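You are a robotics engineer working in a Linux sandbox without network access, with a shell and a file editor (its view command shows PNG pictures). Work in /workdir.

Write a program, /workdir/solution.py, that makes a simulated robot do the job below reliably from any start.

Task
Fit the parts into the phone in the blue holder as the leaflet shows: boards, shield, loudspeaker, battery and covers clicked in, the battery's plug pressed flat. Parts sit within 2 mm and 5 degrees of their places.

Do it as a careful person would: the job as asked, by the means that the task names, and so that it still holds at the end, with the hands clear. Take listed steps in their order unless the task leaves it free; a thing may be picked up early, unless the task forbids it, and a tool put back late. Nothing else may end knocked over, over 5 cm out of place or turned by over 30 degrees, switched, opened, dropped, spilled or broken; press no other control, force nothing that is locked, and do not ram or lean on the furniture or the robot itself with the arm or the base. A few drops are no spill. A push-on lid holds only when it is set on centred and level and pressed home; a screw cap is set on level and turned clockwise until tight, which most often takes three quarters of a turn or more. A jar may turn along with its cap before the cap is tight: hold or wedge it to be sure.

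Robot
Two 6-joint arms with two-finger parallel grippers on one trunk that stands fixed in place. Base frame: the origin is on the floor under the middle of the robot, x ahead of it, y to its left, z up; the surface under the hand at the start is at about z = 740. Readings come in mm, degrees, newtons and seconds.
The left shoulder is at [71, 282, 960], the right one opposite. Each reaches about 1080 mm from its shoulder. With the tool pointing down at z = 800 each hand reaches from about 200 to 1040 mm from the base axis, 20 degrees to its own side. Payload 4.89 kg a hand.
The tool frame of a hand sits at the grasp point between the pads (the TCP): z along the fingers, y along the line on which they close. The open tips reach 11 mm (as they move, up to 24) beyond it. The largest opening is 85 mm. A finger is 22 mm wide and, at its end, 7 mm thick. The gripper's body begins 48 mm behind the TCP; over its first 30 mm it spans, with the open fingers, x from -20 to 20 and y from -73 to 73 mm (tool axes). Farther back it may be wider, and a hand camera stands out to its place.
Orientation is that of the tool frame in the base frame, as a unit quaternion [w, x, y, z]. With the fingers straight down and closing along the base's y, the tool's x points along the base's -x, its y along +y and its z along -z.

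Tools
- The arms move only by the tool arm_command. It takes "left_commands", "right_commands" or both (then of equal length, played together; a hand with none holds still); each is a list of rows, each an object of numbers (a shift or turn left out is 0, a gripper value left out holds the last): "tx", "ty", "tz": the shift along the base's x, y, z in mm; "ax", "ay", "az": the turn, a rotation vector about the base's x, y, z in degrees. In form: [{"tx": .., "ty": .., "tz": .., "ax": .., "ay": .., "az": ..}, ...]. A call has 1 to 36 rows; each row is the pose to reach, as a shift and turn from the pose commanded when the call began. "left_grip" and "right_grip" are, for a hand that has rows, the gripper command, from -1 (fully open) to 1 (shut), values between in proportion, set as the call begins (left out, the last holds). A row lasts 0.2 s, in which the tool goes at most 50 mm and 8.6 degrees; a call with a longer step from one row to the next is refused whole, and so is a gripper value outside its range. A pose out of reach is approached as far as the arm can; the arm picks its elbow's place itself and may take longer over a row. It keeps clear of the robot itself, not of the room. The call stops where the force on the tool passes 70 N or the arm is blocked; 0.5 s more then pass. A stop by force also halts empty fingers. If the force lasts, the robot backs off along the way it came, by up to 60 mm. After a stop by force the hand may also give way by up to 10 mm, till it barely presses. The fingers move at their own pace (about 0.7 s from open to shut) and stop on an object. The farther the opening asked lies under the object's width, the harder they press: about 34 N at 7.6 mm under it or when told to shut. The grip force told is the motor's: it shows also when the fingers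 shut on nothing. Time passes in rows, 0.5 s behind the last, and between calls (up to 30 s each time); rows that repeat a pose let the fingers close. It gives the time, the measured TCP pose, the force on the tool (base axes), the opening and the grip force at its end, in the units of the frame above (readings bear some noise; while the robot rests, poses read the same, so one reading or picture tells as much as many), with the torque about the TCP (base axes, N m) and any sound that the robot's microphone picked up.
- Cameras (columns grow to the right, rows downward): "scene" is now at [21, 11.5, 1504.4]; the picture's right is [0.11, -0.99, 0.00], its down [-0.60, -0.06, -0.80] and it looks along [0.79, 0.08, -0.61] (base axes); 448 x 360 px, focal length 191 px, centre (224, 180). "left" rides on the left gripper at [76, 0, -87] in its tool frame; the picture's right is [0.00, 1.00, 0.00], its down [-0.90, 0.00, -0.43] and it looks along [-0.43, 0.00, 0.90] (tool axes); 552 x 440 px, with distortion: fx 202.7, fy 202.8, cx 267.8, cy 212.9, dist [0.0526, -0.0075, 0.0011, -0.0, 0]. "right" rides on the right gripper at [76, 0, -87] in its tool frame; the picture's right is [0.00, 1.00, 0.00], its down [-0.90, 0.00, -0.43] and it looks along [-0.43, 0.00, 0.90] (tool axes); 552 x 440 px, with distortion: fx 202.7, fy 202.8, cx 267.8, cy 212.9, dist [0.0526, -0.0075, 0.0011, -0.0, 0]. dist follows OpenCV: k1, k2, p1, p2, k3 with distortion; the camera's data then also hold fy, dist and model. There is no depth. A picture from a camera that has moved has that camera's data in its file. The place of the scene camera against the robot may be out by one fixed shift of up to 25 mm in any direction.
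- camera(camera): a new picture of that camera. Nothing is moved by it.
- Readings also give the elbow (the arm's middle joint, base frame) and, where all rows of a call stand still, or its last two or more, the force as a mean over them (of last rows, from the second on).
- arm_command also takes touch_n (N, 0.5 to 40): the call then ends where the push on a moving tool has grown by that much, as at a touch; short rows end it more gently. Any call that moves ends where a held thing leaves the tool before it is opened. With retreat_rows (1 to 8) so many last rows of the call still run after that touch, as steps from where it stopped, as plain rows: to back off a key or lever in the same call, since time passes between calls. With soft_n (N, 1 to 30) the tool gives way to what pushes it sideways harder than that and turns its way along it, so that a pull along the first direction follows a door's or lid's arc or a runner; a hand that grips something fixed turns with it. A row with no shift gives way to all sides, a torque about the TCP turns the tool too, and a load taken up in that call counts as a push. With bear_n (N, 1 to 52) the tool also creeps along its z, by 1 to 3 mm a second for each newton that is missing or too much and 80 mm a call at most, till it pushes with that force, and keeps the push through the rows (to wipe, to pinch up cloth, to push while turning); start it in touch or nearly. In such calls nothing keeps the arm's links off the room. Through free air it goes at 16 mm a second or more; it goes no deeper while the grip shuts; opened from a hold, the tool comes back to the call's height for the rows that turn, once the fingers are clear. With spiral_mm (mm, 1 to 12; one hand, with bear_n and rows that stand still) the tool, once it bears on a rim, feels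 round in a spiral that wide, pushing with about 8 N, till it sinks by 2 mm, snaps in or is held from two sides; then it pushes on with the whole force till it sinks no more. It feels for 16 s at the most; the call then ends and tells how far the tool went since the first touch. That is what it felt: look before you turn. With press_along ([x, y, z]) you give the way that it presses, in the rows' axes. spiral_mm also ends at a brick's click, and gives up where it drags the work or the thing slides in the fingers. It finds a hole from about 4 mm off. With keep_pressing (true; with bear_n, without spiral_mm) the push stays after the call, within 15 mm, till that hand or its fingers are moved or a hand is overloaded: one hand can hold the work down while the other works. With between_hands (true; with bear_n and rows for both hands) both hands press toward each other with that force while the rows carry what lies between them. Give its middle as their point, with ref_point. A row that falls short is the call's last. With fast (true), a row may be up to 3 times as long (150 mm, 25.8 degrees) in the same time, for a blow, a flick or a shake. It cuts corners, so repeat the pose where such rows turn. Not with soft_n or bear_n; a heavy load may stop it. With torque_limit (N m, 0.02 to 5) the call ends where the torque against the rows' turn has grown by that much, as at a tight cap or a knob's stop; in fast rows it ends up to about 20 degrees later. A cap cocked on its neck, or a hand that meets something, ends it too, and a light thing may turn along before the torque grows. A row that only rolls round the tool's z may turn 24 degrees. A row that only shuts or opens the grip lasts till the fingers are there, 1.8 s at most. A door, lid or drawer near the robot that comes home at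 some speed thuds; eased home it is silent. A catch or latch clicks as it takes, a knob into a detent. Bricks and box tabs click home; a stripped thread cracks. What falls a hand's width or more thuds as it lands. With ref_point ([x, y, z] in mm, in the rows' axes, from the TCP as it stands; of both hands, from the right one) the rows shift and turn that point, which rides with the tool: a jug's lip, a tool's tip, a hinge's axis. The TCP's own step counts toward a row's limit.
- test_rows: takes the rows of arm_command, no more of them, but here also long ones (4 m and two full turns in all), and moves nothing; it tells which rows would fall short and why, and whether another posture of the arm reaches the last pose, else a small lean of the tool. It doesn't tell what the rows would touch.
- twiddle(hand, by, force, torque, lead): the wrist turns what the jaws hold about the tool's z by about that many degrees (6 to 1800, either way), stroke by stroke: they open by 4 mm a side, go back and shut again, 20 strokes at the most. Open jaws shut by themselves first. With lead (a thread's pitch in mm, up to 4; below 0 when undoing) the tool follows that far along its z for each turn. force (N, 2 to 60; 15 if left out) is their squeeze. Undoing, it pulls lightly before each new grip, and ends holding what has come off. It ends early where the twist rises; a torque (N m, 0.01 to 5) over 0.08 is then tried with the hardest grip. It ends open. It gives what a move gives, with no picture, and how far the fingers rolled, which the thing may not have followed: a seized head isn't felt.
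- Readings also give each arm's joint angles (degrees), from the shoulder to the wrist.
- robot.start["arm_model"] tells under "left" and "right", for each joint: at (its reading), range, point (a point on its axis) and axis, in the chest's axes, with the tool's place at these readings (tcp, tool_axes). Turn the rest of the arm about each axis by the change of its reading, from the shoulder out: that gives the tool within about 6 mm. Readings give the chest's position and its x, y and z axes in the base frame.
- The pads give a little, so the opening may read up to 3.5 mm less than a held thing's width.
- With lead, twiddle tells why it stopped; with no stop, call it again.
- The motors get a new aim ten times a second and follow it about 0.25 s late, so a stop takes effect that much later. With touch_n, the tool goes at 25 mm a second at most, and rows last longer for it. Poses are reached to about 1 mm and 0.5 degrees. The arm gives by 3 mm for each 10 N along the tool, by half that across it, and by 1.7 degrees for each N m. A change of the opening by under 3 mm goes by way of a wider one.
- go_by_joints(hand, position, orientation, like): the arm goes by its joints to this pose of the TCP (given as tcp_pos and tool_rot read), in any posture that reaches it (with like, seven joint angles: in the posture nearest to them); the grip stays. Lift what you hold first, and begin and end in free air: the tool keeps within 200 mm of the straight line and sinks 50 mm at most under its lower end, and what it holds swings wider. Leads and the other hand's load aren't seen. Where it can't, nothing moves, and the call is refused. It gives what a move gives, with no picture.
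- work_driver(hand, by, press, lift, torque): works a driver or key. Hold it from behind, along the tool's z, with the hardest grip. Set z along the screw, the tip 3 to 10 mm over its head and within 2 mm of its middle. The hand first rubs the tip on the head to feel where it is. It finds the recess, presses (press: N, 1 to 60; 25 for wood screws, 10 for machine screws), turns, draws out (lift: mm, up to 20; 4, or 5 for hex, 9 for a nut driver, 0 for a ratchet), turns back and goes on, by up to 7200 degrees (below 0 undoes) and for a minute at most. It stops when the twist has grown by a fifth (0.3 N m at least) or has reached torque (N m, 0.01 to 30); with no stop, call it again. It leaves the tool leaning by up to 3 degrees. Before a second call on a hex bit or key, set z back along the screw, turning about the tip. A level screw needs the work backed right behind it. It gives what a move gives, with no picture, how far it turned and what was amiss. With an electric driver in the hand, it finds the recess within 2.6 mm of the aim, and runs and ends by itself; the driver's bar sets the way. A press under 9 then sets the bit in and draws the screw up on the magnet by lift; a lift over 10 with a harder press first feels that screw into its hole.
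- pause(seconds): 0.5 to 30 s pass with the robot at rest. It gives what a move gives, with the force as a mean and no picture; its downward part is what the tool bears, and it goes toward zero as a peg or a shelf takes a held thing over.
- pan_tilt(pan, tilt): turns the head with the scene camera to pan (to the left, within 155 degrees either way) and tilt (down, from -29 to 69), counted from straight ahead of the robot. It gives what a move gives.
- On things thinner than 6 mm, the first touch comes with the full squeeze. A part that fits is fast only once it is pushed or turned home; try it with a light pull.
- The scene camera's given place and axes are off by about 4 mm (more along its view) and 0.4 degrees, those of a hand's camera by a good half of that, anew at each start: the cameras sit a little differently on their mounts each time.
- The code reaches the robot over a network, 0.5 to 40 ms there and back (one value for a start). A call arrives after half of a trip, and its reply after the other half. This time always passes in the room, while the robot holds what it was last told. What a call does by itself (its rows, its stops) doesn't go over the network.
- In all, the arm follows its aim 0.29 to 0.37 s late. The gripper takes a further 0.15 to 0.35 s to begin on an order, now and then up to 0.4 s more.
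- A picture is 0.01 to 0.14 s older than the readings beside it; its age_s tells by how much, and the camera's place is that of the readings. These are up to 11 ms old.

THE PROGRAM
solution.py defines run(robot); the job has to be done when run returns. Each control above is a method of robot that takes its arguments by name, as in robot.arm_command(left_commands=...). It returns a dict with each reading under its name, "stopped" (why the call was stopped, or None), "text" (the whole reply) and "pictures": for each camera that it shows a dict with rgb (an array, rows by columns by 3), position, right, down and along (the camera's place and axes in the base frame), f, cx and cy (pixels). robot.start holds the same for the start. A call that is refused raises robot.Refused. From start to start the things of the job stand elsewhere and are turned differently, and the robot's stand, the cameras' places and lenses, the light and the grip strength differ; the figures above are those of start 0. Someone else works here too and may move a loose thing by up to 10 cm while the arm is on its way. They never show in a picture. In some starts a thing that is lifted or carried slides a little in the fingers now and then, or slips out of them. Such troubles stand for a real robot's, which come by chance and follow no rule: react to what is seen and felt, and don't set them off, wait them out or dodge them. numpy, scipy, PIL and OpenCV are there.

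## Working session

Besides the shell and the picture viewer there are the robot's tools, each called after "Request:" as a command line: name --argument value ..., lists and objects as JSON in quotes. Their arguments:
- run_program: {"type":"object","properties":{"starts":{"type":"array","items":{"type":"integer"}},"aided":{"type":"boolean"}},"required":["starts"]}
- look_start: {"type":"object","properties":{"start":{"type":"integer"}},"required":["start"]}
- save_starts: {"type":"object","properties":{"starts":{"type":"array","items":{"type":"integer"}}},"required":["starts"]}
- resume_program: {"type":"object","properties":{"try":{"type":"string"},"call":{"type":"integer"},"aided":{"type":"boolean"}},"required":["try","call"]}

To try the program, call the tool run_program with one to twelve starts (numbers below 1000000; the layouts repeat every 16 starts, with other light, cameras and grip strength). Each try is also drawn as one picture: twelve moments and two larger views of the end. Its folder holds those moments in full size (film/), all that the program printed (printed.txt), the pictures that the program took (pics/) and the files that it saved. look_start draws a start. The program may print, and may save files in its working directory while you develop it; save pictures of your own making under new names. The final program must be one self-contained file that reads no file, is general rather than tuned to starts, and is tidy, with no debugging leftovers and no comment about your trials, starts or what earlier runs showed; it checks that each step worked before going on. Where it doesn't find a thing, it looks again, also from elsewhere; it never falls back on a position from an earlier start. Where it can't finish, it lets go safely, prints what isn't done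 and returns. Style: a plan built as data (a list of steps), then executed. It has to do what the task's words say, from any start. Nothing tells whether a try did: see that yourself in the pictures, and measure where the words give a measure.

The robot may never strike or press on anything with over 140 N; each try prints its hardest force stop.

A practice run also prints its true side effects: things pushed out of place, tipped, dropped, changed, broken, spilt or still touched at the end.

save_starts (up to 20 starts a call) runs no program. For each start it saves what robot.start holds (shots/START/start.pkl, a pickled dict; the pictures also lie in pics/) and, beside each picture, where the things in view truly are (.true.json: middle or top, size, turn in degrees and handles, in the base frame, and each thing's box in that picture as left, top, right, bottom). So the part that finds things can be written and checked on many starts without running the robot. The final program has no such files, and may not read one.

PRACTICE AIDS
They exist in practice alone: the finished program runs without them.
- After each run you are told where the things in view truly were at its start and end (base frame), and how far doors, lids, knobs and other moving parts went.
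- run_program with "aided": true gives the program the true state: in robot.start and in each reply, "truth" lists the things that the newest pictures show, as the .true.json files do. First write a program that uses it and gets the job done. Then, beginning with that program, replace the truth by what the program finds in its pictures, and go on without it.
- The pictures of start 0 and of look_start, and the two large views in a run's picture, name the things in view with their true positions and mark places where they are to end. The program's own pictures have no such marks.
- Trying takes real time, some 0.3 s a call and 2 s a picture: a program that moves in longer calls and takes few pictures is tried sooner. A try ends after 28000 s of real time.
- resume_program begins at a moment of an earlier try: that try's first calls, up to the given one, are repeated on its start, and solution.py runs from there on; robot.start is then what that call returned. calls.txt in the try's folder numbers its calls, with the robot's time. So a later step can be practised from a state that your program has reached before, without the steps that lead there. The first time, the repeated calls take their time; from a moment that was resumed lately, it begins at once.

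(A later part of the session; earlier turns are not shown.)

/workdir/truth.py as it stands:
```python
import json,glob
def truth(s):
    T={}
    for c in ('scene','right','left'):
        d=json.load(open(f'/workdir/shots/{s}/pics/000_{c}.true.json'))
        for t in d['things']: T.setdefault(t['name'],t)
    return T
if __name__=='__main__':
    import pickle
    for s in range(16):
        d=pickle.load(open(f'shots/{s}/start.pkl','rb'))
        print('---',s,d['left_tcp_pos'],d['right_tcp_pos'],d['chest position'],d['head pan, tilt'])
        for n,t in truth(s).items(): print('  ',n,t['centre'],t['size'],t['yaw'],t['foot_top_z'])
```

```bash
cd /workdir; cat > t3.py <<'E'
import numpy as np,pickle
from PIL import Image
d=pickle.load(open('shots/13/start.pkl','rb'))
print(d['left_tcp_pos'],d['right_tcp_pos'])
W=Image.new('RGB',(552*2+448,440))
x=0
for c in ('scene','right','left'):
    im=Image.fromarray(d['pictures'][c]['rgb']);W.paste(im,(x,0));x+=im.width
W.save('pics/a.png')
E
python3 t3.py
```

```text
[616.5, 461.5, 1032.8] [537.9, -158.1, 1078.1]
```

View /workdir/pics/a.png

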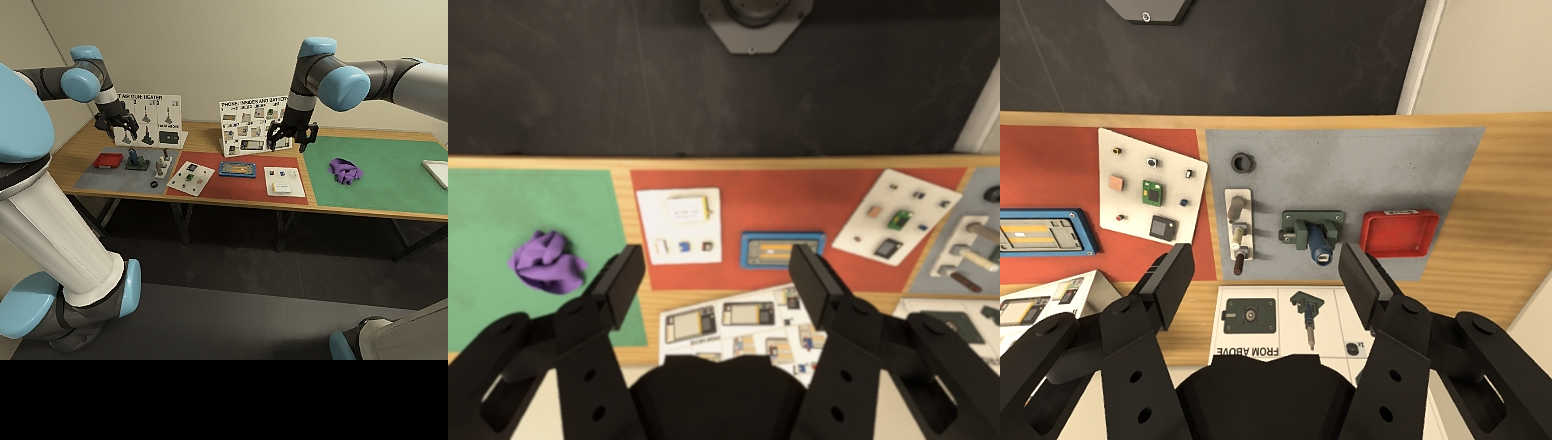

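```bash
cd /workdir; cat > cam.py <<'E'
import numpy as np,cv2
def ray(p,uv):
    uv=np.atleast_2d(np.array(uv,float))
    K=np.array([[p['f'],0,p['cx']],[0,p.get('fy',p['f']),p['cy']],[0,0,1]])
    n=cv2.undistortPoints(uv.reshape(-1,1,2),K,np.array(p.get('dist',np.zeros(5)),float)).reshape(-1,2)
    return n[:,:1]*np.array(p['right'])+n[:,1:]*np.array(p['down'])+np.array(p['along'])
def onz(p,uv,z):
    r=ray(p,uv);P=np.array(p['position']);return P+r*((z-P[2])/r[:,2:])
def proj(p,X):
    X=np.array(X,float);d=X-np.array(p['position'])
    z=d@np.array(p['along']);x=d@np.array(p['right'])/z;y=d@np.array(p['down'])/z
    k1,k2,p1,p2,k3=p.get('dist',np.zeros(5));r=x*x+y*y;g=1+r*(k1+r*(k2+r*k3))
    xd=x*g+2*p1*x*y+p2*(r+2*x*x);yd=y*g+p1*(r+2*y*y)+2*p2*x*y
    return np.stack([p['f']*xd+p['cx'],p.get('fy',p['f'])*yd+p['cy']],-1)
E
python3 -c "
from cam import *
import pickle
d=pickle.load(open('shots/13/start.pkl','rb'))['pictures']
print(onz(d['right'],[(660-448,312),(783-448,250)],740),onz(d['left'],[(97,270)],740),onz(d['scene'],[(222,157)],740))
for z in (900,950,1000,1050): print(onz(d['scene'],[(220,101),(288,96)],z))
"

```

```text
[[ 988.52475499 -322.64963992  740.        ]
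 [ 767.97069197   12.33828267  740.        ]] [[867.06733529  69.0480652  740.        ]] [[883.62746446  89.46077533 740.        ]]
[[1266.44032045  134.96816901  900.        ]
 [1380.01558211 -329.10173569  900.        ]]
[[1159.43040565  124.12874103  950.        ]
 [1263.32485742 -300.38525634  950.        ]]
[[1052.42049085  113.28931305 1000.        ]
 [1146.63413272 -271.66877699 1000.        ]]
[[ 945.41057605  102.44988508 1050.        ]
 [1029.94340803 -242.95229765 1050.        ]]
```

```bash
cd /workdir; cat > xlib.py <<'E'
import numpy as np, pickle, cv2
from scipy.spatial.transform import Rotation as Rot
DOWN=np.diag([-1.,1,-1])
def q2R(q): return Rot.from_quat([q[1],q[2],q[3],q[0]]).as_matrix()
def Rz(a): return Rot.from_euler('z',a,degrees=True).as_matrix()
def Ry(a): return Rot.from_euler('y',a,degrees=True).as_matrix()
def Rx(a): return Rot.from_euler('x',a,degrees=True).as_matrix()
CAM=np.array([76.,0,-87])
class X:
    def __init__(s,robot):
        s.r=robot; s.last=robot.start; s.log=[]
    def pose(s,h): return np.array(s.last[h+'_tcp_pos'],float), q2R(s.last[h+'_tool_rot'])
    def cmd(s,h,rows,grip=None,**k):
        a={h+'_commands':rows}
        if grip is not None: a[h+'_grip']=grip
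        s.last=s.r.arm_command(**a,**k); return s.last
    def go(s,h,p=None,R=None,grip=None,step=40,hold=0,**k):
        p0,R0=s.pose(h)
        d=np.zeros(3) if p is None else np.array(p,float)-p0
        w=np.zeros(3) if R is None else Rot.from_matrix(R@R0.T).as_rotvec(degrees=True)
        n=int(max(1,np.ceil(np.linalg.norm(d)/step),np.ceil(np.linalg.norm(w)/8)))
        rows=[dict(zip(('tx','ty','tz','ax','ay','az'),map(float,np.r_[d,w]*min(1,(i+1)/n)))) for i in range(n+hold)]
        r=s.cmd(h,rows,grip,**k)
        if r['stopped']: print('stopped',r['stopped'])
        return r
    def camto(s,h,c,R,**k): return s.go(h,np.array(c)-R@CAM,R,**k)
    def pic(s,c,tag=''):
        r=s.r.camera(camera=c); p=dict(r['pictures'][c]); p['tag']=tag;p['cam']=c
        p['read']={k:v for k,v in s.last.items() if k not in('pictures','text','arm_model')}
        p['truth']=r.get('truth')
        s.log.append(p); return p
    def save(s): pickle.dump(s.log,open('log.pkl','wb'))
E
cat > e1.py <<'E'
def run(robot):
    x=X(robot)
    r=x.go('right',[500,-400,1050]); print(r['text'],list(r['pictures']),list(r.keys()))
    n=np.array([-0.97,-0.25,0])*np.cos(0.26)+np.array([0,0,np.sin(0.26)])
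    u=np.array([0.25,-0.97,0]); v=np.cross(n,u)
    o=np.array([867,70,740.])
    R=Rz(14.5)@Ry(-49.5)@DOWN
    x.camto('left',o+u*180+v*200+n*260,R,hold=2); x.pic('left','all')
    for b in (280,190,110):
        for a in (80,180,280):
            x.camto('left',o+u*a+v*b+n*175,R,hold=2); x.pic('left',f'{a},{b}')
    r=robot.camera(camera='left'); print(r['text'],list(r.keys()))
    x.go('left',[600,0,950],DOWN)
    for c in ([715,-50],[690,245],[700,-240]):
        x.go('left',[c[0],c[1],880],DOWN,hold=2); x.pic('left','a')
        x.camto('left',[c[0],c[1],920],Ry(25.5)@DOWN,hold=2); x.pic('left','b')
        r=x.go('left',[c[0]+30,c[1],800],DOWN,hold=2); x.pic('left','c')
        x.go('left',[c[0],c[1],880],DOWN)
    print(r['text'])
    print(x.log[-1]['truth'])
    x.save()
E
cat xlib.py e1.py > solution.py
```

```text
(no output)
```

Request:
run_program --starts '[13]' --aided true

```text
start 13: the program ran to its end; ended at 44 s after 44 calls; force stops 0; side effects: none; picture: runs/003_start13/film.png
truly, at the start (base frame, mm): main camera middle [619.0, 261.0, 755.0], turned -103.0 degrees; wide camera middle [696.0, 301.0, 755.0], turned -117.0 degrees; front camera middle [601.0, 206.0, 754.0], turned -105.0 degrees; earpiece middle [639.0, 320.0, 754.0], turned -114.0 degrees; vibration motor middle [729.0, 171.0, 754.0], turned -109.0 degrees; main board middle [678.0, 246.0, 754.0], turned -106.0 degrees; copper shield can middle [658.0, 187.0, 752.0], turned -113.0 degrees; charging board middle [752.0, -237.0, 754.0], turned -83.0 degrees; loudspeaker box middle [750.0, -182.0, 754.0], turned -94.0 degrees; yellow-edged phone battery middle [651.0, -223.0, 754.0], turned -86.0 degrees; main board cover middle [754.0,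 247.0, 752.0], turned -112.0 degrees; white antenna cover middle [754.0, -295.0, 752.0], turned -84.0 degrees; steel heater tube middle [695.0, 405.0, 789.0], turned -90.0 degrees; knurled ring nut middle [620.0, 415.0, 747.0], turned -90.0 degrees; new heater middle [755.0, 405.0, 782.0], turned -90.0 degrees; burnt heater middle [815.0, 405.0, 782.0], turned -90.0 degrees
truly, at the end (base frame, mm): vibration motor middle [729.0, 171.0, 754.0], turned -109.0 degrees; copper shield can middle [658.0, 187.0, 752.0], turned -113.0 degrees; charging board middle [752.0, -237.0, 754.0], turned -83.0 degrees; loudspeaker box middle [750.0, -182.0, 754.0], turned -94.0 degrees; yellow-edged phone battery middle [651.0, -223.0, 754.0], turned -86.0 degrees; main board cover middle [754.0, 247.0, 752.0], turned -112.0 degrees; white antenna cover middle [754.0, -295.0, 752.0], turned -84.0 degrees; battery parts board middle [707.0, -239.0, 746.0], turned -88.0 degrees; battery ribbon plug middle [656.0, -175.0, 761.0], turned to 45.0 degrees (shut 0.0, open 70.0); empty phone frame middle [765.0, 0.0, 754.0], turned -90.0 degrees; phone leaflet middle [1017.0, -95.0, 873.0], turned -73.0 degrees; purple cloth middle [785.0, -578.0, 761.0], its own corners [[711.0, -531.0, 747.0], [776.0, -596.0, 740.0], [742.0, -626.0, 758.0], [811.0, -487.0, 742.0]], 24% lying open
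truly, parts that move: battery ribbon plug turns from 0 (shut) to 70 (open) degrees: 45 at the start, 45 to 45 on the way, 45 at the end
.0, 14.0, 5.0], 'yaw': -103.0, 'tilt': 0, 'foot_top_z': [752.0, 757.0]}, {'name': 'wide camera', 'centre': [696.0, 301.0, 755.0], 'size': [11.0, 11.0, 5.0], 'yaw': -117.0, 'tilt': 0, 'foot_top_z': [752.0, 757.0]}, {'name': 'front camera', 'centre': [601.0, 206.0, 754.0], 'size': [8.0, 8.0, 4.0], 'yaw': -105.0, 'tilt': 0, 'foot_top_z': [752.0, 756.0]}, {'name': 'earpiece', 'centre': [639.0, 320.0, 754.0], 'size': [7.0, 15.0, 4.0], 'yaw': -114.0, 'tilt': 0, 'foot_top_z': [752.0, 756.0]}, {'name': 'main board', 'centre': [678.0, 246.0, 754.0], 'size': [32.0, 47.0, 3.0], 'yaw': -106.0, 'tilt': 0, 'foot_top_z': [752.0, 755.0]}, {'name': 'copper shield can', 'centre': [658.0, 187.0, 752.0], 'size': [20.0, 25.0, 2.0], 'yaw': -113.0, 'tilt': 0, 'foot_top_z': [751.0, 753.0]}, {'name': 'charging board', 'centre': [752.0, -237.0, 754.0], 'size': [22.0, 26.0, 4.0], 'yaw': -83.0, 'tilt': 0, 'foot_top_z': [752.0, 756.0]}, {'name': 'loudspeaker box', 'centre': [750.0, -182.0, 754.0], 'size': [22.0, 22.0, 5.0], 'yaw': -94.0, 'tilt': 0, 'foot_top_z': [752.0, 757.0]}, {'name': 'yellow-edged phone battery', 'centre': [651.0, -223.0, 754.0], 'size': [84.0, 58.0, 4.0], 'yaw': -86.0, 'tilt': 0, 'foot_top_z': [752.0, 756.0]}, {'name': 'main board cover', 'centre': [754.0, 247.0, 752.0], 'size': [44.0, 51.0, 3.0], 'yaw': -112.0, 'tilt': 0, 'foot_top_z': [750.0, 753.0]}, {'name': 'white antenna cover', 'centre': [754.0, -295.0, 752.0], 'size': [24.0, 43.0, 3.0], 'yaw': -84.0, 'tilt': 0, 'foot_top_z': [750.0, 753.0]}, {'name': 'battery parts board', 'centre': [707.0, -239.0, 746.0], 'size': [180.0, 200.0, 12.0], 'yaw': -88.0, 'tilt': 0, 'foot_top_z': [740.0, 752.0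]}, {'name': 'battery ribbon plug', 'centre': [656.0, -175.0, 761.0], 'handles': [[655.0, -174.0, 762.0]], 'moves': 'turns', 'axis': [1.0, 0.07, 0.0], 'pivot': [656.0, -180.0, 756.0], 'now': 45.0, 'shut_open': [0.0, 70.0]}, {'name': 'empty phone frame', 'centre': [765.0, 0.0, 754.0], 'size': [164.0, 76.0, 9.0], 'yaw': -90.0, 'tilt': 0, 'foot_top_z': [750.0, 759.0]}, {'name': 'phone leaflet', 'centre': [1017.0, -95.0, 873.0], 'size': [420.0, 193.0, 265.0], 'yaw': -73.0, 'tilt': 0, 'foot_top_z': [740.0, 1005.0]}, {'name': 'purple cloth', 'centre': [785.0, -578.0, 761.0], 'corners': [[877.0, -533.0, 767.0], [737.0, -513.0, 755.0], [708.0, -575.0, 741.0], [806.0, -677.0, 742.0]], 'top_z': 799.0, 'own_corners': [[711.0, -531.0, 747.0], [776.0, -596.0, 740.0], [742.0, -626.0, 758.0], [811.0, -487.0, 742.0]], 'lies_open': 0.24}]
```

```bash
cd /workdir; ls runs/003_start13 runs/003_start13/pics; cut -c1-700 runs/003_start13/printed.txt; head -20 runs/003_start13/calls.txt | cut -c1-200
```

```text
runs/003_start13:
calls.txt
film
film.png
log.pkl
pics
printed.txt
solution.py

runs/003_start13/pics:
000_left.json
000_left.png
000_right.json
000_right.png
000_scene.json
000_scene.png
004_left.json
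004_left.png
006_left.json
006_left.png
008_left.json
008_left.png
010_left.json
010_left.png
013_left.json
013_left.png
015_left.json
015_left.png
017_left.json
017_left.png
019_left.json
019_left.png
022_left.json
022_left.png
024_left.json
024_left.png
025_left.json
025_left.png
029_left.json
029_left.png
031_left.json
031_left.png
033_left.json
033_left.png
037_left.json
037_left.png
039_left.json
039_left.png
041_left.json
041_left.png
045_left.json
045_left.png
047_left.json
047_left.png
050_left.json
050_left.png
clock: 2.1
left_tcp_pos: [616.5, 461.5, 1032.8]
left_tool_rot: [0.0, 0.0, 1.0, 0.0]
left_wrist_force: [-0.1, -0.5, -1.0]
left_ft_torque: [-0.04, 0.03, -0.02]
left_grip_width: 85.4
left_gripper_force: 0.2
left_joint angles: [-18.2, 8.7, 0.0, 96.9, 105.6, 90.0, -18.2]
left_elbow: [122.1, 433.8, 1381.4]
right_tcp_pos: [502.0, -400.7, 1050.0]
right_tool_rot: [0.001, 0.0, 1.0, 0.002]
right_wrist_force: [0.1, -0.1, -0.2]
right_ft_torque: [0.01, -0.03, -0.02]
right_grip_width: 85.2
right_gripper_force: 0.0
right_joint angles: [-15.2, -8.2, 0.0, 111.3, 103.1, 89.8, -15.2]
right_elbow: [5.0, -395.3, 1382.7]
right joints allow a turn about the tool's z of: [190.0, -160.0]
chest position: [-0.0, 0.1, 959.9]
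chest axes: [[1.0, -0.0001, 0.0], [0.0001, 1.0, 0.0], [0.0, 0.0, 1.0]]
head pan, tilt: [4.6, 47.2] [] ['stopped', 'text', 'clock', 'left_tcp_pos', 'left_tool_rot', 'left_wrist_force', 'left_ft_torque', 'left_grip_width', 'left_gripper_force', 'left_joint angles', 'left_elbow', 'right_tcp_pos', 'right_tool_rot', 'right_wrist_force', 'right_ft_torque', 'right_grip_width', 'right_gripper_force', 'right_joint angles', 'right_elbow', "right joints allow a turn about the tool's z of", 'chest position', 'chest axes', 'head pan, tilt', 'truth', 'pictures']
taken ['stopped', 'text', 'taken', 'truth', 'pictures']
clock: 43.2
left_tcp_pos: [703.0, -231.7, 860.8]
left_tool_rot: [-0.002, 0.0, 1.0, -0.005]
left_wrist_force: [-0.6, -0.1, 0.4]
left_ft_torque: [-0.01, 0.0, 0.0]
left_grip_width: 85.4
left_gripper_force: 0.0
left_joint angles: [36.8, 79.4, 0.0, 1.1, 80.7, 89.4, 36.8]
left_elbow: [388.1, 164.4, 1038.5]
left hand out of reach, approached as far as the arm can: row 1 (row 1: joint 3 at its end (1 is at the shoulder); short by 10.0 mm and 0.0 degrees)
right_tcp_pos: [502.1, -400.6, 1050.0]
right_tool_rot: [0.0, 0.0, 1.0, 0.0]
right_wrist_force: [0.6, -0.1, -0.1]
right_ft_torque: [0.02, 0.04, 0.03]
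right_grip_width: 85.2
right_gripper_force: 0.0
right_joint angles: [-15.1, -8.2, 0.0, 111.2, 103.1, 90.0, -15.1]
right_elbow: [5.7, -393.5, 1381.8]
left joints allow a turn about the tool's z of: [210.0, -130.0]
chest position: [0.1, 0.1, 959.9]
chest axes: [[1.0, 0.0, -0.0001], [0.0, 1.0, 0.0], [0.0001, 0.0, 1.0]]
head pan, tilt: [4.6, 47.2]
[{'name': 'main camera', 'centre': [619.0, 261.0, 755.0], 'size': [14.0, 14.0, 5.0], 'yaw': -103.0, 'tilt': 0, 'foot_top_z': [752.0, 757.0]}, {'name': 'wide camera', 'centre': [696.0, 301.0, 755.0], 'size': [11.0, 11.0, 5.0], 'yaw': -117.0, 'tilt': 0, 'foot_top_z': [752.0, 757.0]}, {'name': 'front camera', 'centre': [601.0, 206.0, 754.0], 'size': [8.0, 8.0, 4.0], 'yaw': -105.0, 'tilt': 0, 'foot_top_z': [752.0, 756.0]}, {'name': 'earpiece', 'centre': [639.0, 320.0, 754.0], 'size': [7.0, 15.0, 4.0], 'yaw': -114.0, 'tilt': 0, 'foot_top_z': [752.0, 756.0]}, {'name': 'main board', 'centre': [678.0, 246.0, 754.0], 'size': [32.0, 47.0, 3.0], 'yaw': -106.0, 'tilt': 0, 'foot_top_z': [752.0, 755.0]}, 
1 2.1 s arm_command
2 6.4 s arm_command
3 6.4 s camera
4 8.3 s arm_command
5 8.3 s camera
6 9.8 s arm_command
7 9.8 s camera
8 10.7 s arm_command
9 10.7 s camera
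10 12.7 s arm_command
11 12.8 s camera
12 14.4 s arm_command
13 14.5 s camera
14 15.4 s arm_command
15 15.5 s camera
16 17.5 s arm_command
17 17.5 s camera
18 19.2 s arm_command
19 19.2 s camera
20 20.6 s arm_command
```

View /workdir/runs/003_start13/film.png

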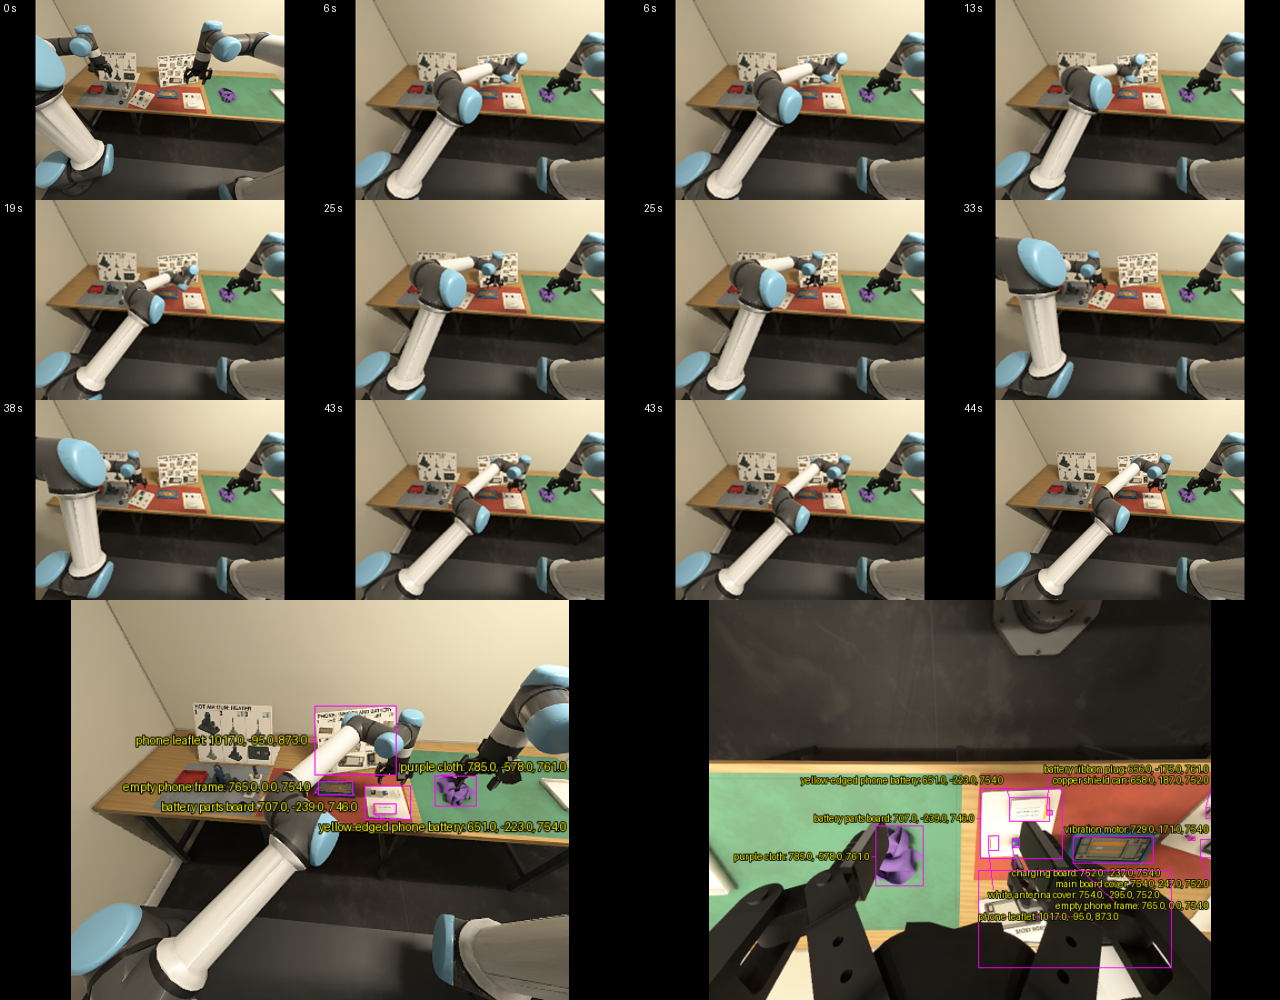

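```bash
cd /workdir; cat > mos.py <<'E'
import numpy as np,cv2,pickle,sys
def mosaic(ims,cols,path,labels=None):
    h=max(i.shape[0] for i in ims);w=max(i.shape[1] for i in ims)
    rows=-(-len(ims)//cols);W=np.zeros((rows*h,cols*w,3),np.uint8)
    for k,i in enumerate(ims):
        i=np.ascontiguousarray(np.clip(i,0,255).astype(np.uint8))
        if i.ndim==2:i=np.dstack([i]*3)
        if labels: cv2.putText(i,str(labels[k]),(2,12),0,0.45,(255,255,0),1)
        W[(k//cols)*h:(k//cols)*h+i.shape[0],(k%cols)*w:(k%cols)*w+i.shape[1]]=i
    cv2.imwrite(path,W[...,::-1])
def load(run): return pickle.load(open(f'/workdir/runs/{run}/log.pkl','rb'))
E
python3 -c "
from mos import *
L=load('003_start13')
mosaic([L[i]['rgb'][::-1,::-1] for i in (0,1,2,4,5,8)],3,'pics/a.png')
mosaic([L[i]['rgb'][::-1,::-1] for i in range(10,19)],3,'pics/b.png')
"
```

```text
(no output)
```

View /workdir/pics/a.png

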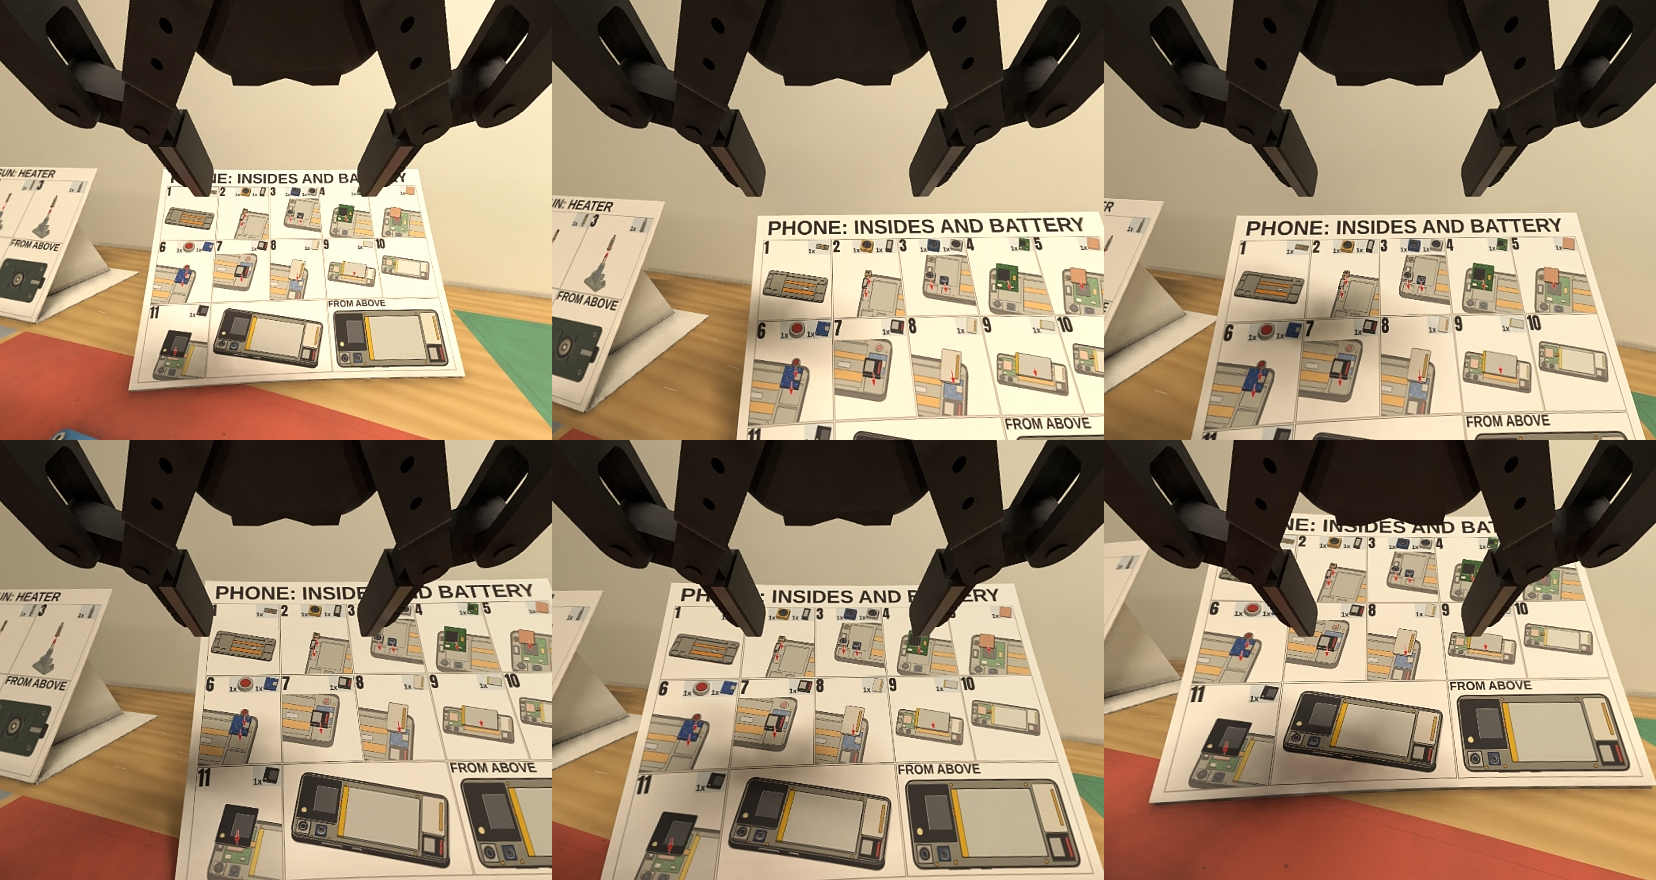

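View /workdir/pics/b.png

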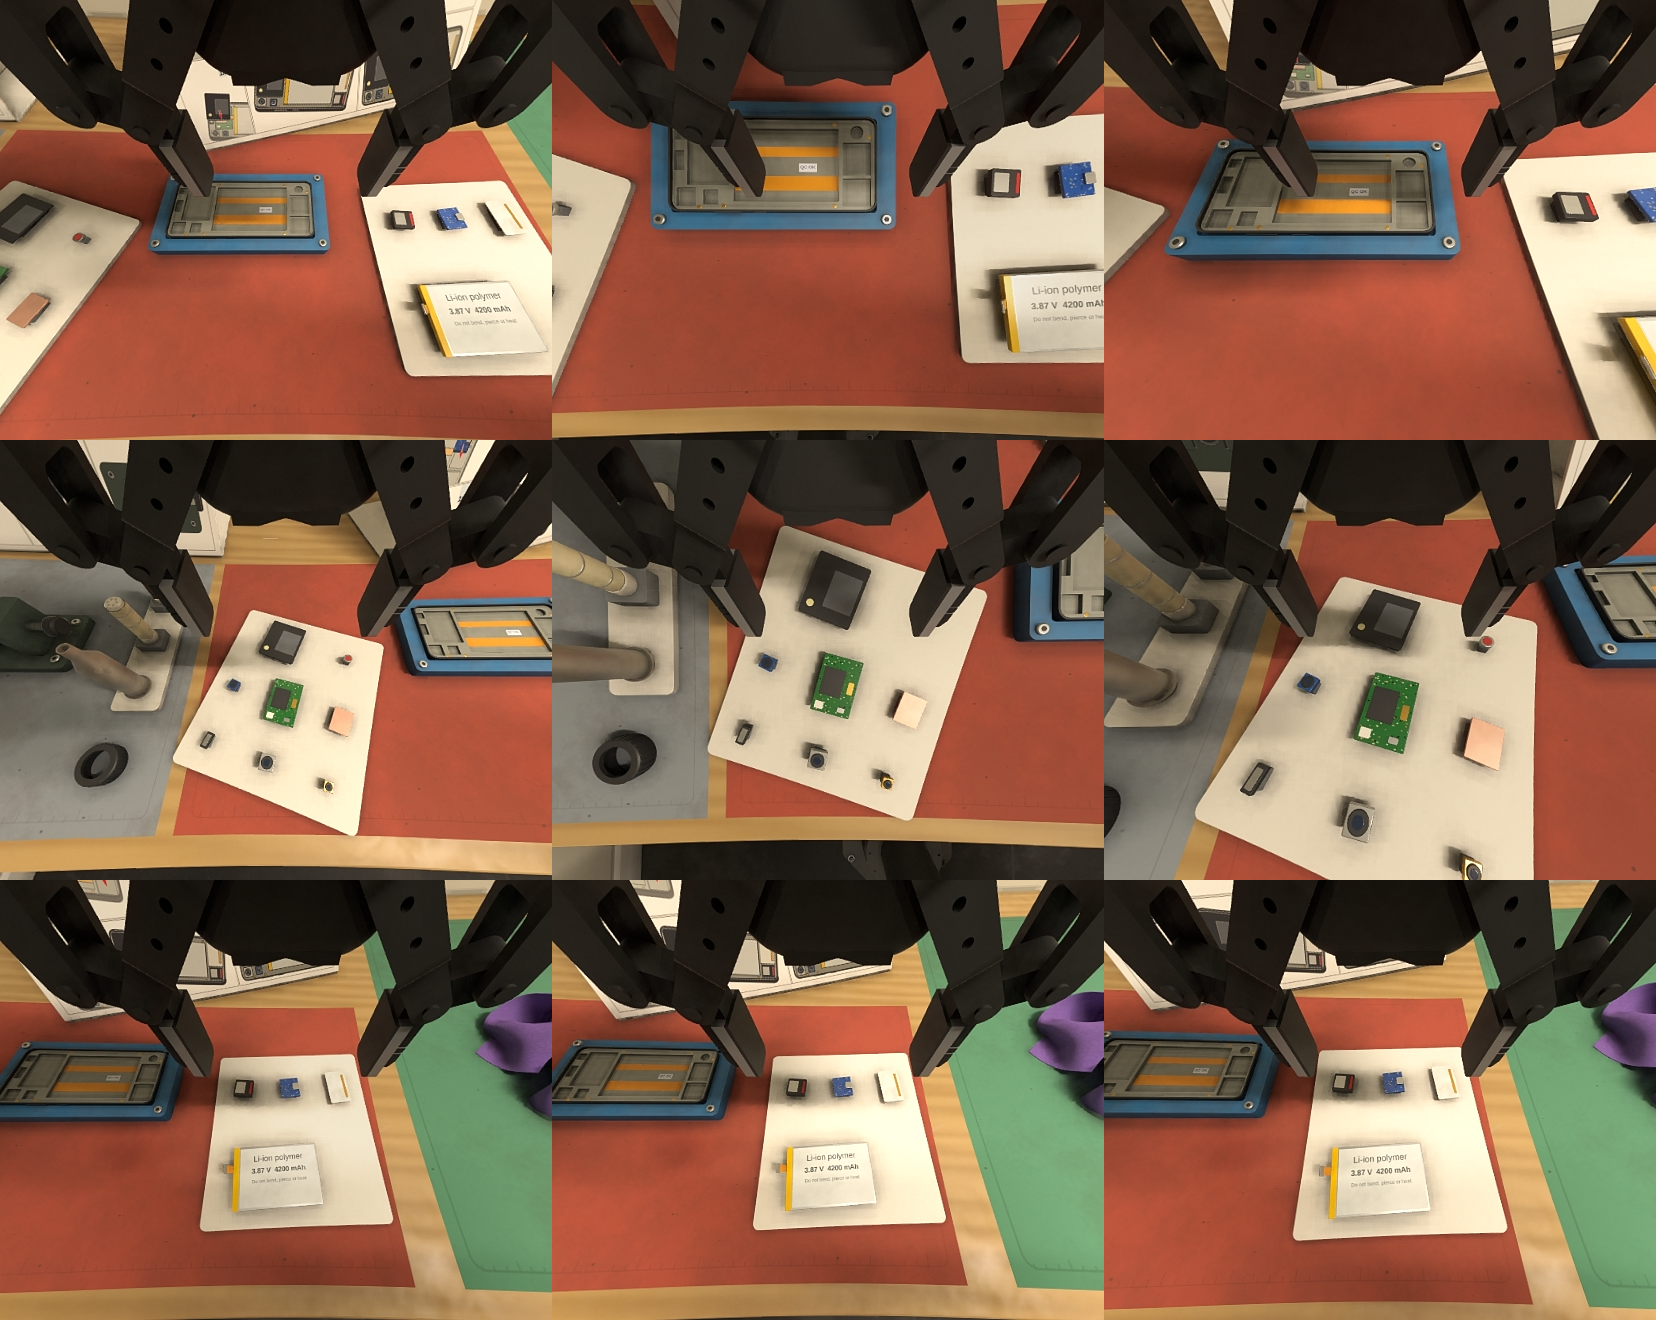

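Request:
save_starts --starts '[16,17,18,19,20,21,22,23,24,25,26,27,28,29,30,31,37,53,69,85]'

```text
shots/16: start.pkl, pics/000_scene.true.json, pics/000_right.true.json, pics/000_left.true.json
shots/17: start.pkl, pics/000_scene.true.json, pics/000_right.true.json, pics/000_left.true.json
shots/18: start.pkl, pics/000_scene.true.json, pics/000_right.true.json, pics/000_left.true.json
shots/19: start.pkl, pics/000_scene.true.json, pics/000_right.true.json, pics/000_left.true.json
shots/20: start.pkl, pics/000_scene.true.json, pics/000_right.true.json, pics/000_left.true.json
shots/21: start.pkl, pics/000_scene.true.json, pics/000_right.true.json, pics/000_left.true.json
shots/22: start.pkl, pics/000_scene.true.json, pics/000_right.true.json, pics/000_left.true.json
shots/23: start.pkl, pics/000_scene.true.json, pics/000_right.true.json, pics/000_left.true.json
shots/24: start.pkl, pics/000_scene.true.json, pics/000_right.true.json, pics/000_left.true.json
shots/25: start.pkl, pics/000_scene.true.json, pics/000_right.true.json, pics/000_left.true.json
shots/26: start.pkl, pics/000_scene.true.json, pics/000_right.true.json, pics/000_left.true.json
shots/27: start.pkl, pics/000_scene.true.json, pics/000_right.true.json, pics/000_left.true.json
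shots/28: start.pkl, pics/000_scene.true.json, pics/000_right.true.json, pics/000_left.true.json
shots/29: start.pkl, pics/000_scene.true.json, pics/000_right.true.json, pics/000_left.true.json
shots/30: start.pkl, pics/000_scene.true.json, pics/000_right.true.json, pics/000_left.true.json
shots/31: start.pkl, pics/000_scene.true.json, pics/000_right.true.json, pics/000_left.true.json
shots/37: start.pkl, pics/000_scene.true.json, pics/000_right.true.json, pics/000_left.true.json
shots/53: start.pkl, pics/000_scene.true.json, pics/000_right.true.json, pics/000_left.true.json
shots/69: start.pkl, pics/000_scene.true.json, pics/000_right.true.json, pics/000_left.true.json
shots/85: start.pkl, pics/000_scene.true.json, pics/000_right.true.json, pics/000_left.true.json
```

```bash
cd /workdir; cat > t2.py <<'E'
from truth import *
from cam import *
import numpy as np,pickle,os
for s in sorted(map(int,os.listdir('shots')),key=lambda s:(s%16,s)):
    T=truth(s)
    d=pickle.load(open(f'shots/{s}/start.pkl','rb'))['pictures']
    out=[]
    for c in ('right','left'):
        g=cv2.cvtColor(d[c]['rgb'],cv2.COLOR_RGB2GRAY).astype(np.float32)
        m=np.hypot(cv2.Sobel(g,-1,1,0,ksize=1),cv2.Sobel(g,-1,0,1,ksize=1))
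        g2=cv2.GaussianBlur(g,(0,0),2); m2=np.hypot(cv2.Sobel(g2,-1,1,0,ksize=1),cv2.Sobel(g2,-1,0,1,ksize=1))
        out.append(round(float(np.percentile(m,99.7)/np.percentile(m2,99.7)),2))
    p=d['scene'];im=p['rgb'].astype(int);m=((im[...,2]-im[...,0]>25)).astype(np.uint8)
    v,u=np.nonzero(m);X=onz(p,np.c_[u,v],752);mb=np.array(T['main board']['centre']);b=np.array(T['yellow-edged phone battery']['centre'])
    k=np.linalg.norm(X-(mb+b)/2-[50,0,0],axis=1)<130
    print(s,s%16,X[k].mean(0).round()[:2],[(T[n].get('centre')[:2],T[n].get('yaw')) for n in ('main board','yellow-edged phone battery','knurled ring nut','empty phone frame') if n in T],out)
E
python3 t2.py 2>/dev/null| sed 's/\.0\b//g'
```

```text
0 0 [815. -61.] [([759, 183], -96), ([777, -280], -101), ([670, 365], -90)] [2.1, 2.48]
16 0 [809. -59.] [([759, 183], -96), ([777, -280], -101), ([670, 365], -90)] [2.97, 2.68]
1 1 [851.  48.] [([795, 266], -82), ([724, -131], -95), ([720, 465], -90)] [2.39, 2.19]
17 1 [846.  52.] [([795, 266], -82), ([724, -131], -95), ([720, 465], -90)] [2.52, 1.89]
2 2 [745. -39.] [([721, 177], -61), ([724, -261], -76), ([620, 365], -90)] [2.2, 2.74]
18 2 [751. -60.] [([721, 177], -61), ([724, -261], -76), ([620, 365], -90)] [2.99, 2.63]
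3 3 [ 904. -120.] [([813, 140], -86), ([871, -340], -88), ([770, 315], -90)] [2.19, 2.15]
19 3 [914. -91.] [([813, 140], -86), ([871, -340], -88), ([770, 315], -90)] [2.35, 2.02]
4 4 [852. -37.] [([789, 191], -95), ([804, -265], -81), ([720, 365], -90), ([865, -50], -90)] [2.07, 2.2]
20 4 [865. -41.] [([789, 191], -95), ([804, -265], -81), ([720, 365], -90), ([865, -50], -90)] [2.17, 3.04]
5 5 [955. -28.] [([858, 204], -87), ([875, -291], -67), ([820, 365], -90)] [2.73, 2.84]
21 5 [951. -47.] [([858, 204], -87), ([875, -291], -67), ([820, 365], -90)] [2.27, 3.08]
37 5 [956. -45.] [([858, 204], -87), ([875, -291], -67), ([820, 365], -90)] [2.62, 2.75]
53 5 [942. -30.] [([858, 204], -87), ([875, -291], -67), ([820, 365], -90)] [2.1, 2.07]
69 5 [941. -48.] [([858, 204], -87), ([875, -291], -67), ([820, 365], -90), ([965, -50], -90)] [2.44, 2.44]
85 5 [952. -46.] [([858, 204], -87), ([875, -291], -67), ([820, 365], -90)] [3.06, 2.02]
6 6 [901. -96.] [([848, 121], -93), ([877, -317], -76), ([770, 315], -90)] [2.31, 3.23]
22 6 [ 920. -106.] [([848, 121], -93), ([877, -318], -76), ([770, 315], -90), ([915, -100], -90)] [2.71, 2.09]
7 7 [799. -37.] [([723, 190], -72), ([711, -234], -94), ([670, 365], -90)] [2.4, 2.72]
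23 7 [799. -21.] [([723, 190], -72), ([711, -234], -94)] [1.97, 2.45]
8 8 [ 797. -138.] [([713, 70], -78), ([689, -362], -95), ([670, 265], -90)] [1.8, 1.83]
24 8 [ 798. -154.] [([713, 70], -78), ([689, -362], -95), ([670, 265], -90)] [2.22, 2.46]
9 9 [899.   1.] [([845, 249], -77), ([823, -230], -75), ([770, 415], -90)] [1.86, 2.05]
25 9 [897. -15.] [([845, 249], -77), ([823, -230], -75), ([770, 415], -90), ([915, 0], -90)] [2.51, 2.75]
10 10 [830. -81.] [([829, 145], -89), ([759, -339], -77), ([720, 315], -90)] [2.92, 2.86]
26 10 [850. -88.] [([829, 145], -89), ([759, -339], -77), ([720, 315], -90)] [2.02, 2.39]
11 11 [ 765. -114.] [([720, 154], -93), ([672, -365], -68), ([620, 315], -90), ([765, -100], -90)] [2.22, 2.53]
27 11 [744. -96.] [([720, 154], -93), ([672, -365], -68), ([620, 315], -90), ([765, -100], -90)] [2.03, 2.82]
12 12 [747.  61.] [([733, 300], -105), ([689, -195], -71), ([620, 465], -90)] [2.75, 2.96]
28 12 [769.  56.] [([733, 300], -105), ([689, -195], -71), ([620, 465], -90)] [2.02, 2.12]
13 13 [744.  -2.] [([678, 246], -106), ([651, -223], -86), ([620, 415], -90)] [1.81, 3.14]
29 13 [745.  14.] [([678, 245], -106), ([651, -223], -86)] [1.93, 2.35]
14 14 [847.  66.] [([794, 260], -77), ([771, -165], -89), ([720, 465], -90)] [2.27, 2.08]
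30 14 [857.  53.] [([794, 260], -77), ([771, -165], -89), ([720, 465], -90)] [2.41, 2.54]
15 15 [792.   6.] [([790, 230], -85), ([702, -234], -94), ([670, 415], -90), ([815, 0], -90)] [2.15, 2.18]
31 15 [799. -13.] [([790, 230], -85), ([702, -234], -94), ([670, 415], -90)] [1.95, 2.92]
```

```bash
cd /workdir; cat > t4.py <<'E'
from mos import *
from cam import *
L=load('003_start13');p=L[0]
uv=np.array([551,439])-np.array([(129,390),(465,376),(163,169),(415,169)],float)
b=onz(p,uv[:2],742);print(b,np.linalg.norm(b[0]-b[1]))
r=ray(p,uv[2:])
for z in (995,1000,1005):
    t=onz(p,uv[2:],z);print(t,np.linalg.norm(t[0]-t[1]),np.linalg.norm(t[0]-b[0]))
for p in L[:4]+L[10:16]:
    from xlib import *
    R=q2R(p['read']['left_tool_rot']);P=np.array(p['read']['left_tcp_pos'])
    print((R.T@(p['position']-P)).round(2),(R.T@p['along']).round(4),(R.T@p['right']).round(4),p['position'],p['read']['left_tool_rot'],p['read']['left_joint angles'])
E
python3 t4.py
```

```text
[[ 864.02599176   76.1158688   742.        ]
 [ 986.01167145 -327.49495467  742.        ]] 421.6422688420804
[[ -433.38173705 -1251.11431499   995.        ]
 [-2163.05362723   736.02829045   995.        ]] 2634.482981928075 1873.183326728199
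[[ 527.85304383 -336.60238583 1000.        ]
 [ 239.57439546   -5.41195159 1000.        ]] 439.0804969880124 591.534114506994
[[1489.0878247   577.90954333 1005.        ]
 [2642.20241815 -746.85219364 1005.        ]] 1756.3219879520498 843.6042832999161
[ 74.86  -0.47 -85.98] [-4.285e-01 -7.000e-04  9.036e-01] [-2.2e-03  1.0e+00 -3.0e-04] [ 720.1 -153.7 1001. ] [0.415, -0.114, 0.901, 0.052] [35.7, 58.5, 0.0, 43.7, 139.0, 125.6, 37.9]
[ 74.61  -0.64 -85.84] [-4.285e-01 -8.000e-04  9.035e-01] [-2.2000e-03  1.0001e+00 -1.0000e-04] [ 794.1  -32.6 1056.1] [0.415, -0.114, 0.901, 0.052] [25.7, 53.7, 0.0, 45.7, 141.1, 119.2, 28.8]
[ 75.    -1.03 -85.7 ] [-0.4307  0.0012  0.9025] [-2.0000e-04  1.0001e+00 -1.5000e-03] [ 815.1 -115.9 1055.4] [0.416, -0.113, 0.901, 0.052] [30.1, 75.5, 0.0, 2.3, 117.8, 122.2, 32.5]
[ 74.9   -0.55 -85.53] [-4.315e-01 -4.000e-04  9.021e-01] [-0.0028  1.     -0.001 ] [ 815.  -116.5 1055.1] [0.416, -0.114, 0.901, 0.051] [30.1, 76.1, 0.0, 1.1, 117.3, 122.2, 32.5]
[ 74.2   -0.25 -86.7 ] [-4.301e-01  5.000e-04  9.028e-01] [-0.0011  1.     -0.0011] [640.6 -49.  963.8] [0.0, 0.001, 1.0, 0.0] [26.0, 49.0, 0.0, 58.8, 107.8, 90.0, 25.9]
[ 74.14   0.09 -87.28] [-0.4297  0.0024  0.903 ] [ 0.001   1.     -0.0022] [710.7 -49.7 922.2] [-0.208, 0.001, 0.978, -0.001] [22.6, 81.1, 0.0, 2.1, 61.0, 81.0, 20.7]
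[ 74.02  -0.1  -86.66] [-4.307e-01  4.000e-04  9.024e-01] [-8.e-04  1.e+00 -9.e-04] [671.  -50.4 886.9] [-0.003, -0.001, 1.0, 0.002] [25.2, 57.3, 0.0, 54.8, 111.7, 90.1, 25.3]
[ 74.03  -0.25 -86.85] [-4.296e-01  7.000e-04  9.030e-01] [-0.0012  1.     -0.0013] [616.6 244.2 965.4] [0.001, -0.001, 1.0, 0.0] [3.7, 29.5, 0.0, 92.8, 122.4, 90.0, 3.8]
[ 74.33  -0.3  -87.33] [-0.4286  0.0021  0.9035] [ 1.0e-04  1.0e+00 -2.3e-03] [693.3 244.8 918.9] [-0.222, 0.001, 0.975, 0.001] [3.1, 50.5, 0.0, 63.7, 88.5, 88.8, 2.7]
[ 74.13  -0.17 -86.95] [-0.4291  0.0011  0.9032] [-0.0015  1.     -0.0019] [644.3 244.5 887.6] [0.001, 0.001, 1.0, 0.001] [3.6, 38.7, 0.0, 90.8, 129.5, 90.1, 3.5]
```

```bash
cd /workdir; cat > xlib.py <<'E'
import numpy as np, pickle, cv2
from scipy.spatial.transform import Rotation as Rot
np.set_printoptions(precision=2,suppress=True,linewidth=200)
DOWN=np.diag([-1.,1,-1])
def q2R(q): return Rot.from_quat([q[1],q[2],q[3],q[0]]).as_matrix()
def Rz(a): return Rot.from_euler('z',a,degrees=True).as_matrix()
def Ry(a): return Rot.from_euler('y',a,degrees=True).as_matrix()
def Rx(a): return Rot.from_euler('x',a,degrees=True).as_matrix()
def ori(yaw=0,tilt=0,roll=0): return Rz(yaw)@Ry(-tilt)@Rx(roll)@DOWN
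CAM=np.array([75.8,0,-86.8])
def stretch(h,p,R):
    s=1 if h=='left' else -1
    W=np.array(p)-242*R[:,2]-[60,420*s,960]
    q=np.arctan2(W[1],W[0])+s*np.arcsin(134/np.hypot(W[0],W[1]))
    a=np.array([-np.sin(q),np.cos(q),0]);e=np.cross(R[:,2],a);e/=np.linalg.norm(e)
    W=W-100*e;W-=a*(W@a)
    return np.linalg.norm(W)
class X:
    def __init__(s,robot):
        s.r=robot; s.last=robot.start; s.log=[]
        s.c={h:s.pose(h) for h in('left','right')}
    def pose(s,h): return np.array(s.last[h+'_tcp_pos'],float), q2R(s.last[h+'_tool_rot'])
    def cmd(s,h,rows,grip=None,**k):
        a={h+'_commands':rows}
        if grip is not None: a[h+'_grip']=grip
        s.last=s.r.arm_command(**a,**k); return s.last
    def extra(s):
        return [l for l in s.last['text'].split('\n') if not l.startswith(('clock','left_','right_','chest','head','left joints','right joints','truth'))]
    def go(s,h,p=None,R=None,grip=None,step=40,hold=0,**k):
        p0,R0=s.c[h]
        p=p0 if p is None else np.array(p,float); R=R0 if R is None else R
        d=p-p0
        w=Rot.from_matrix(R@R0.T).as_rotvec(degrees=True)
        n=int(max(1,np.ceil(np.linalg.norm(d)/step),np.ceil(np.linalg.norm(w)/8)))
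        rows=[dict(zip(('tx','ty','tz','ax','ay','az'),map(float,np.r_[d,w]*min(1,(i+1)/n)))) for i in range(n+hold)]
        r=s.cmd(h,rows,grip,**k); s.c[h]=(p,R)
        if r['stopped'] or s.extra():
            print('  stopped:',r['stopped'],s.extra())
            if r['stopped'] or 'reach' in r['text']: s.c[h]=(s.pose(h)[0],R)
        return r
    def show(s,h,tag=''):
        p,R=s.pose(h)
        print(tag,'t',s.last['clock'],'p',p,'err',p-s.c[h][0],Rot.from_matrix(R@s.c[h][1].T).as_rotvec(degrees=True),'F',s.last[h+'_wrist_force'],'T',s.last[h+'_ft_torque'],'w',s.last[h+'_grip_width'],s.last[h+'_gripper_force'])
    def pause(s,t): s.last=s.r.pause(seconds=t)
    def camto(s,h,c,R,**k): return s.go(h,np.array(c)-R@CAM,R,**k)
    def pic(s,c,tag=''):
        r=s.r.camera(camera=c); p=dict(r['pictures'][c]); p['tag']=tag;p['cam']=c
        p['read']={k:v for k,v in s.last.items() if k not in('pictures','text','arm_model','truth')}
        p['truth']=r.get('truth')
        s.log.append(p); return p
    def save(s): pickle.dump(s.log,open('log.pkl','wb'))
E
python3 -c "
from xlib import *
print(stretch('left',[703.0, -231.7, 860.8],DOWN),stretch('left',[659.3, 333.5, 1001.7],DOWN),np.sqrt(425**2+392.2**2+2*425*392.2*np.cos(np.radians(92.3))),stretch('right',[625.8, -158.4, 1032.1],DOWN),np.sqrt(425**2+392.2**2+2*425*392.2*np.cos(np.radians(86))))"
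cat > e2.py <<'E'
def run(robot):
    x=X(robot);h='left'
    x.go('right',[500,-400,1050])
    u=np.array([122,-403.6,0])/421.6; n=np.array([u[1],-u[0],0])*np.cos(0.506)+np.array([0,0,np.sin(0.506)]); v=np.cross(n,u)
    o=np.array([864,76,742.])
    R=ori(16.8,50)
    x.camto(h,o+u*180+v*200+n*260,R)
    x.show(h)
    for i in range(4): x.pause(0.5); x.show(h)
    for b in (230,140):
        for a in (90,190,280):
            c=o+u*a+v*b+n*140
            if stretch(h,c-R@CAM,R)>812: print('skip',a,b); continue
            x.camto(h,c,R,hold=4); x.pic(h,f'leaf'); x.show(h)
    x.go(h,[700,0,900],DOWN)
    def views(c,tag,offs):
        for yaw,tilt,z in ((0,0,785),(-45,0,790),(-90,0,785),(45,0,790),(90,0,785),(135,5,790),(170,10,790),(90,20,800),(0,20,800),(0,0,850)):
            R=ori(yaw,tilt)
            for dx,dy in offs:
                p=np.array([c[0]+dx,c[1]+dy,z])+Rz(yaw)@[45,0,0]
                if tag=='tray' and p[1]>290: continue
                if stretch(h,p,R)>810: print('skip',yaw,tilt,dy); continue
                x.go(h,p,R,hold=5); x.pic(h,tag)
            x.show(h,f'{yaw} {tilt}')
    views((765,0),'phone',[(0,55),(0,-55)])
    x.go(h,[690,240,850],DOWN)
    views((690,240),'tray',[(40,0),(-40,0)])
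    x.save()
E
cat xlib.py e2.py > solution.py
```

```text
818.2098092282841 566.6330597600281 566.6278358176737 597.9229155883415 598.080726701738
```

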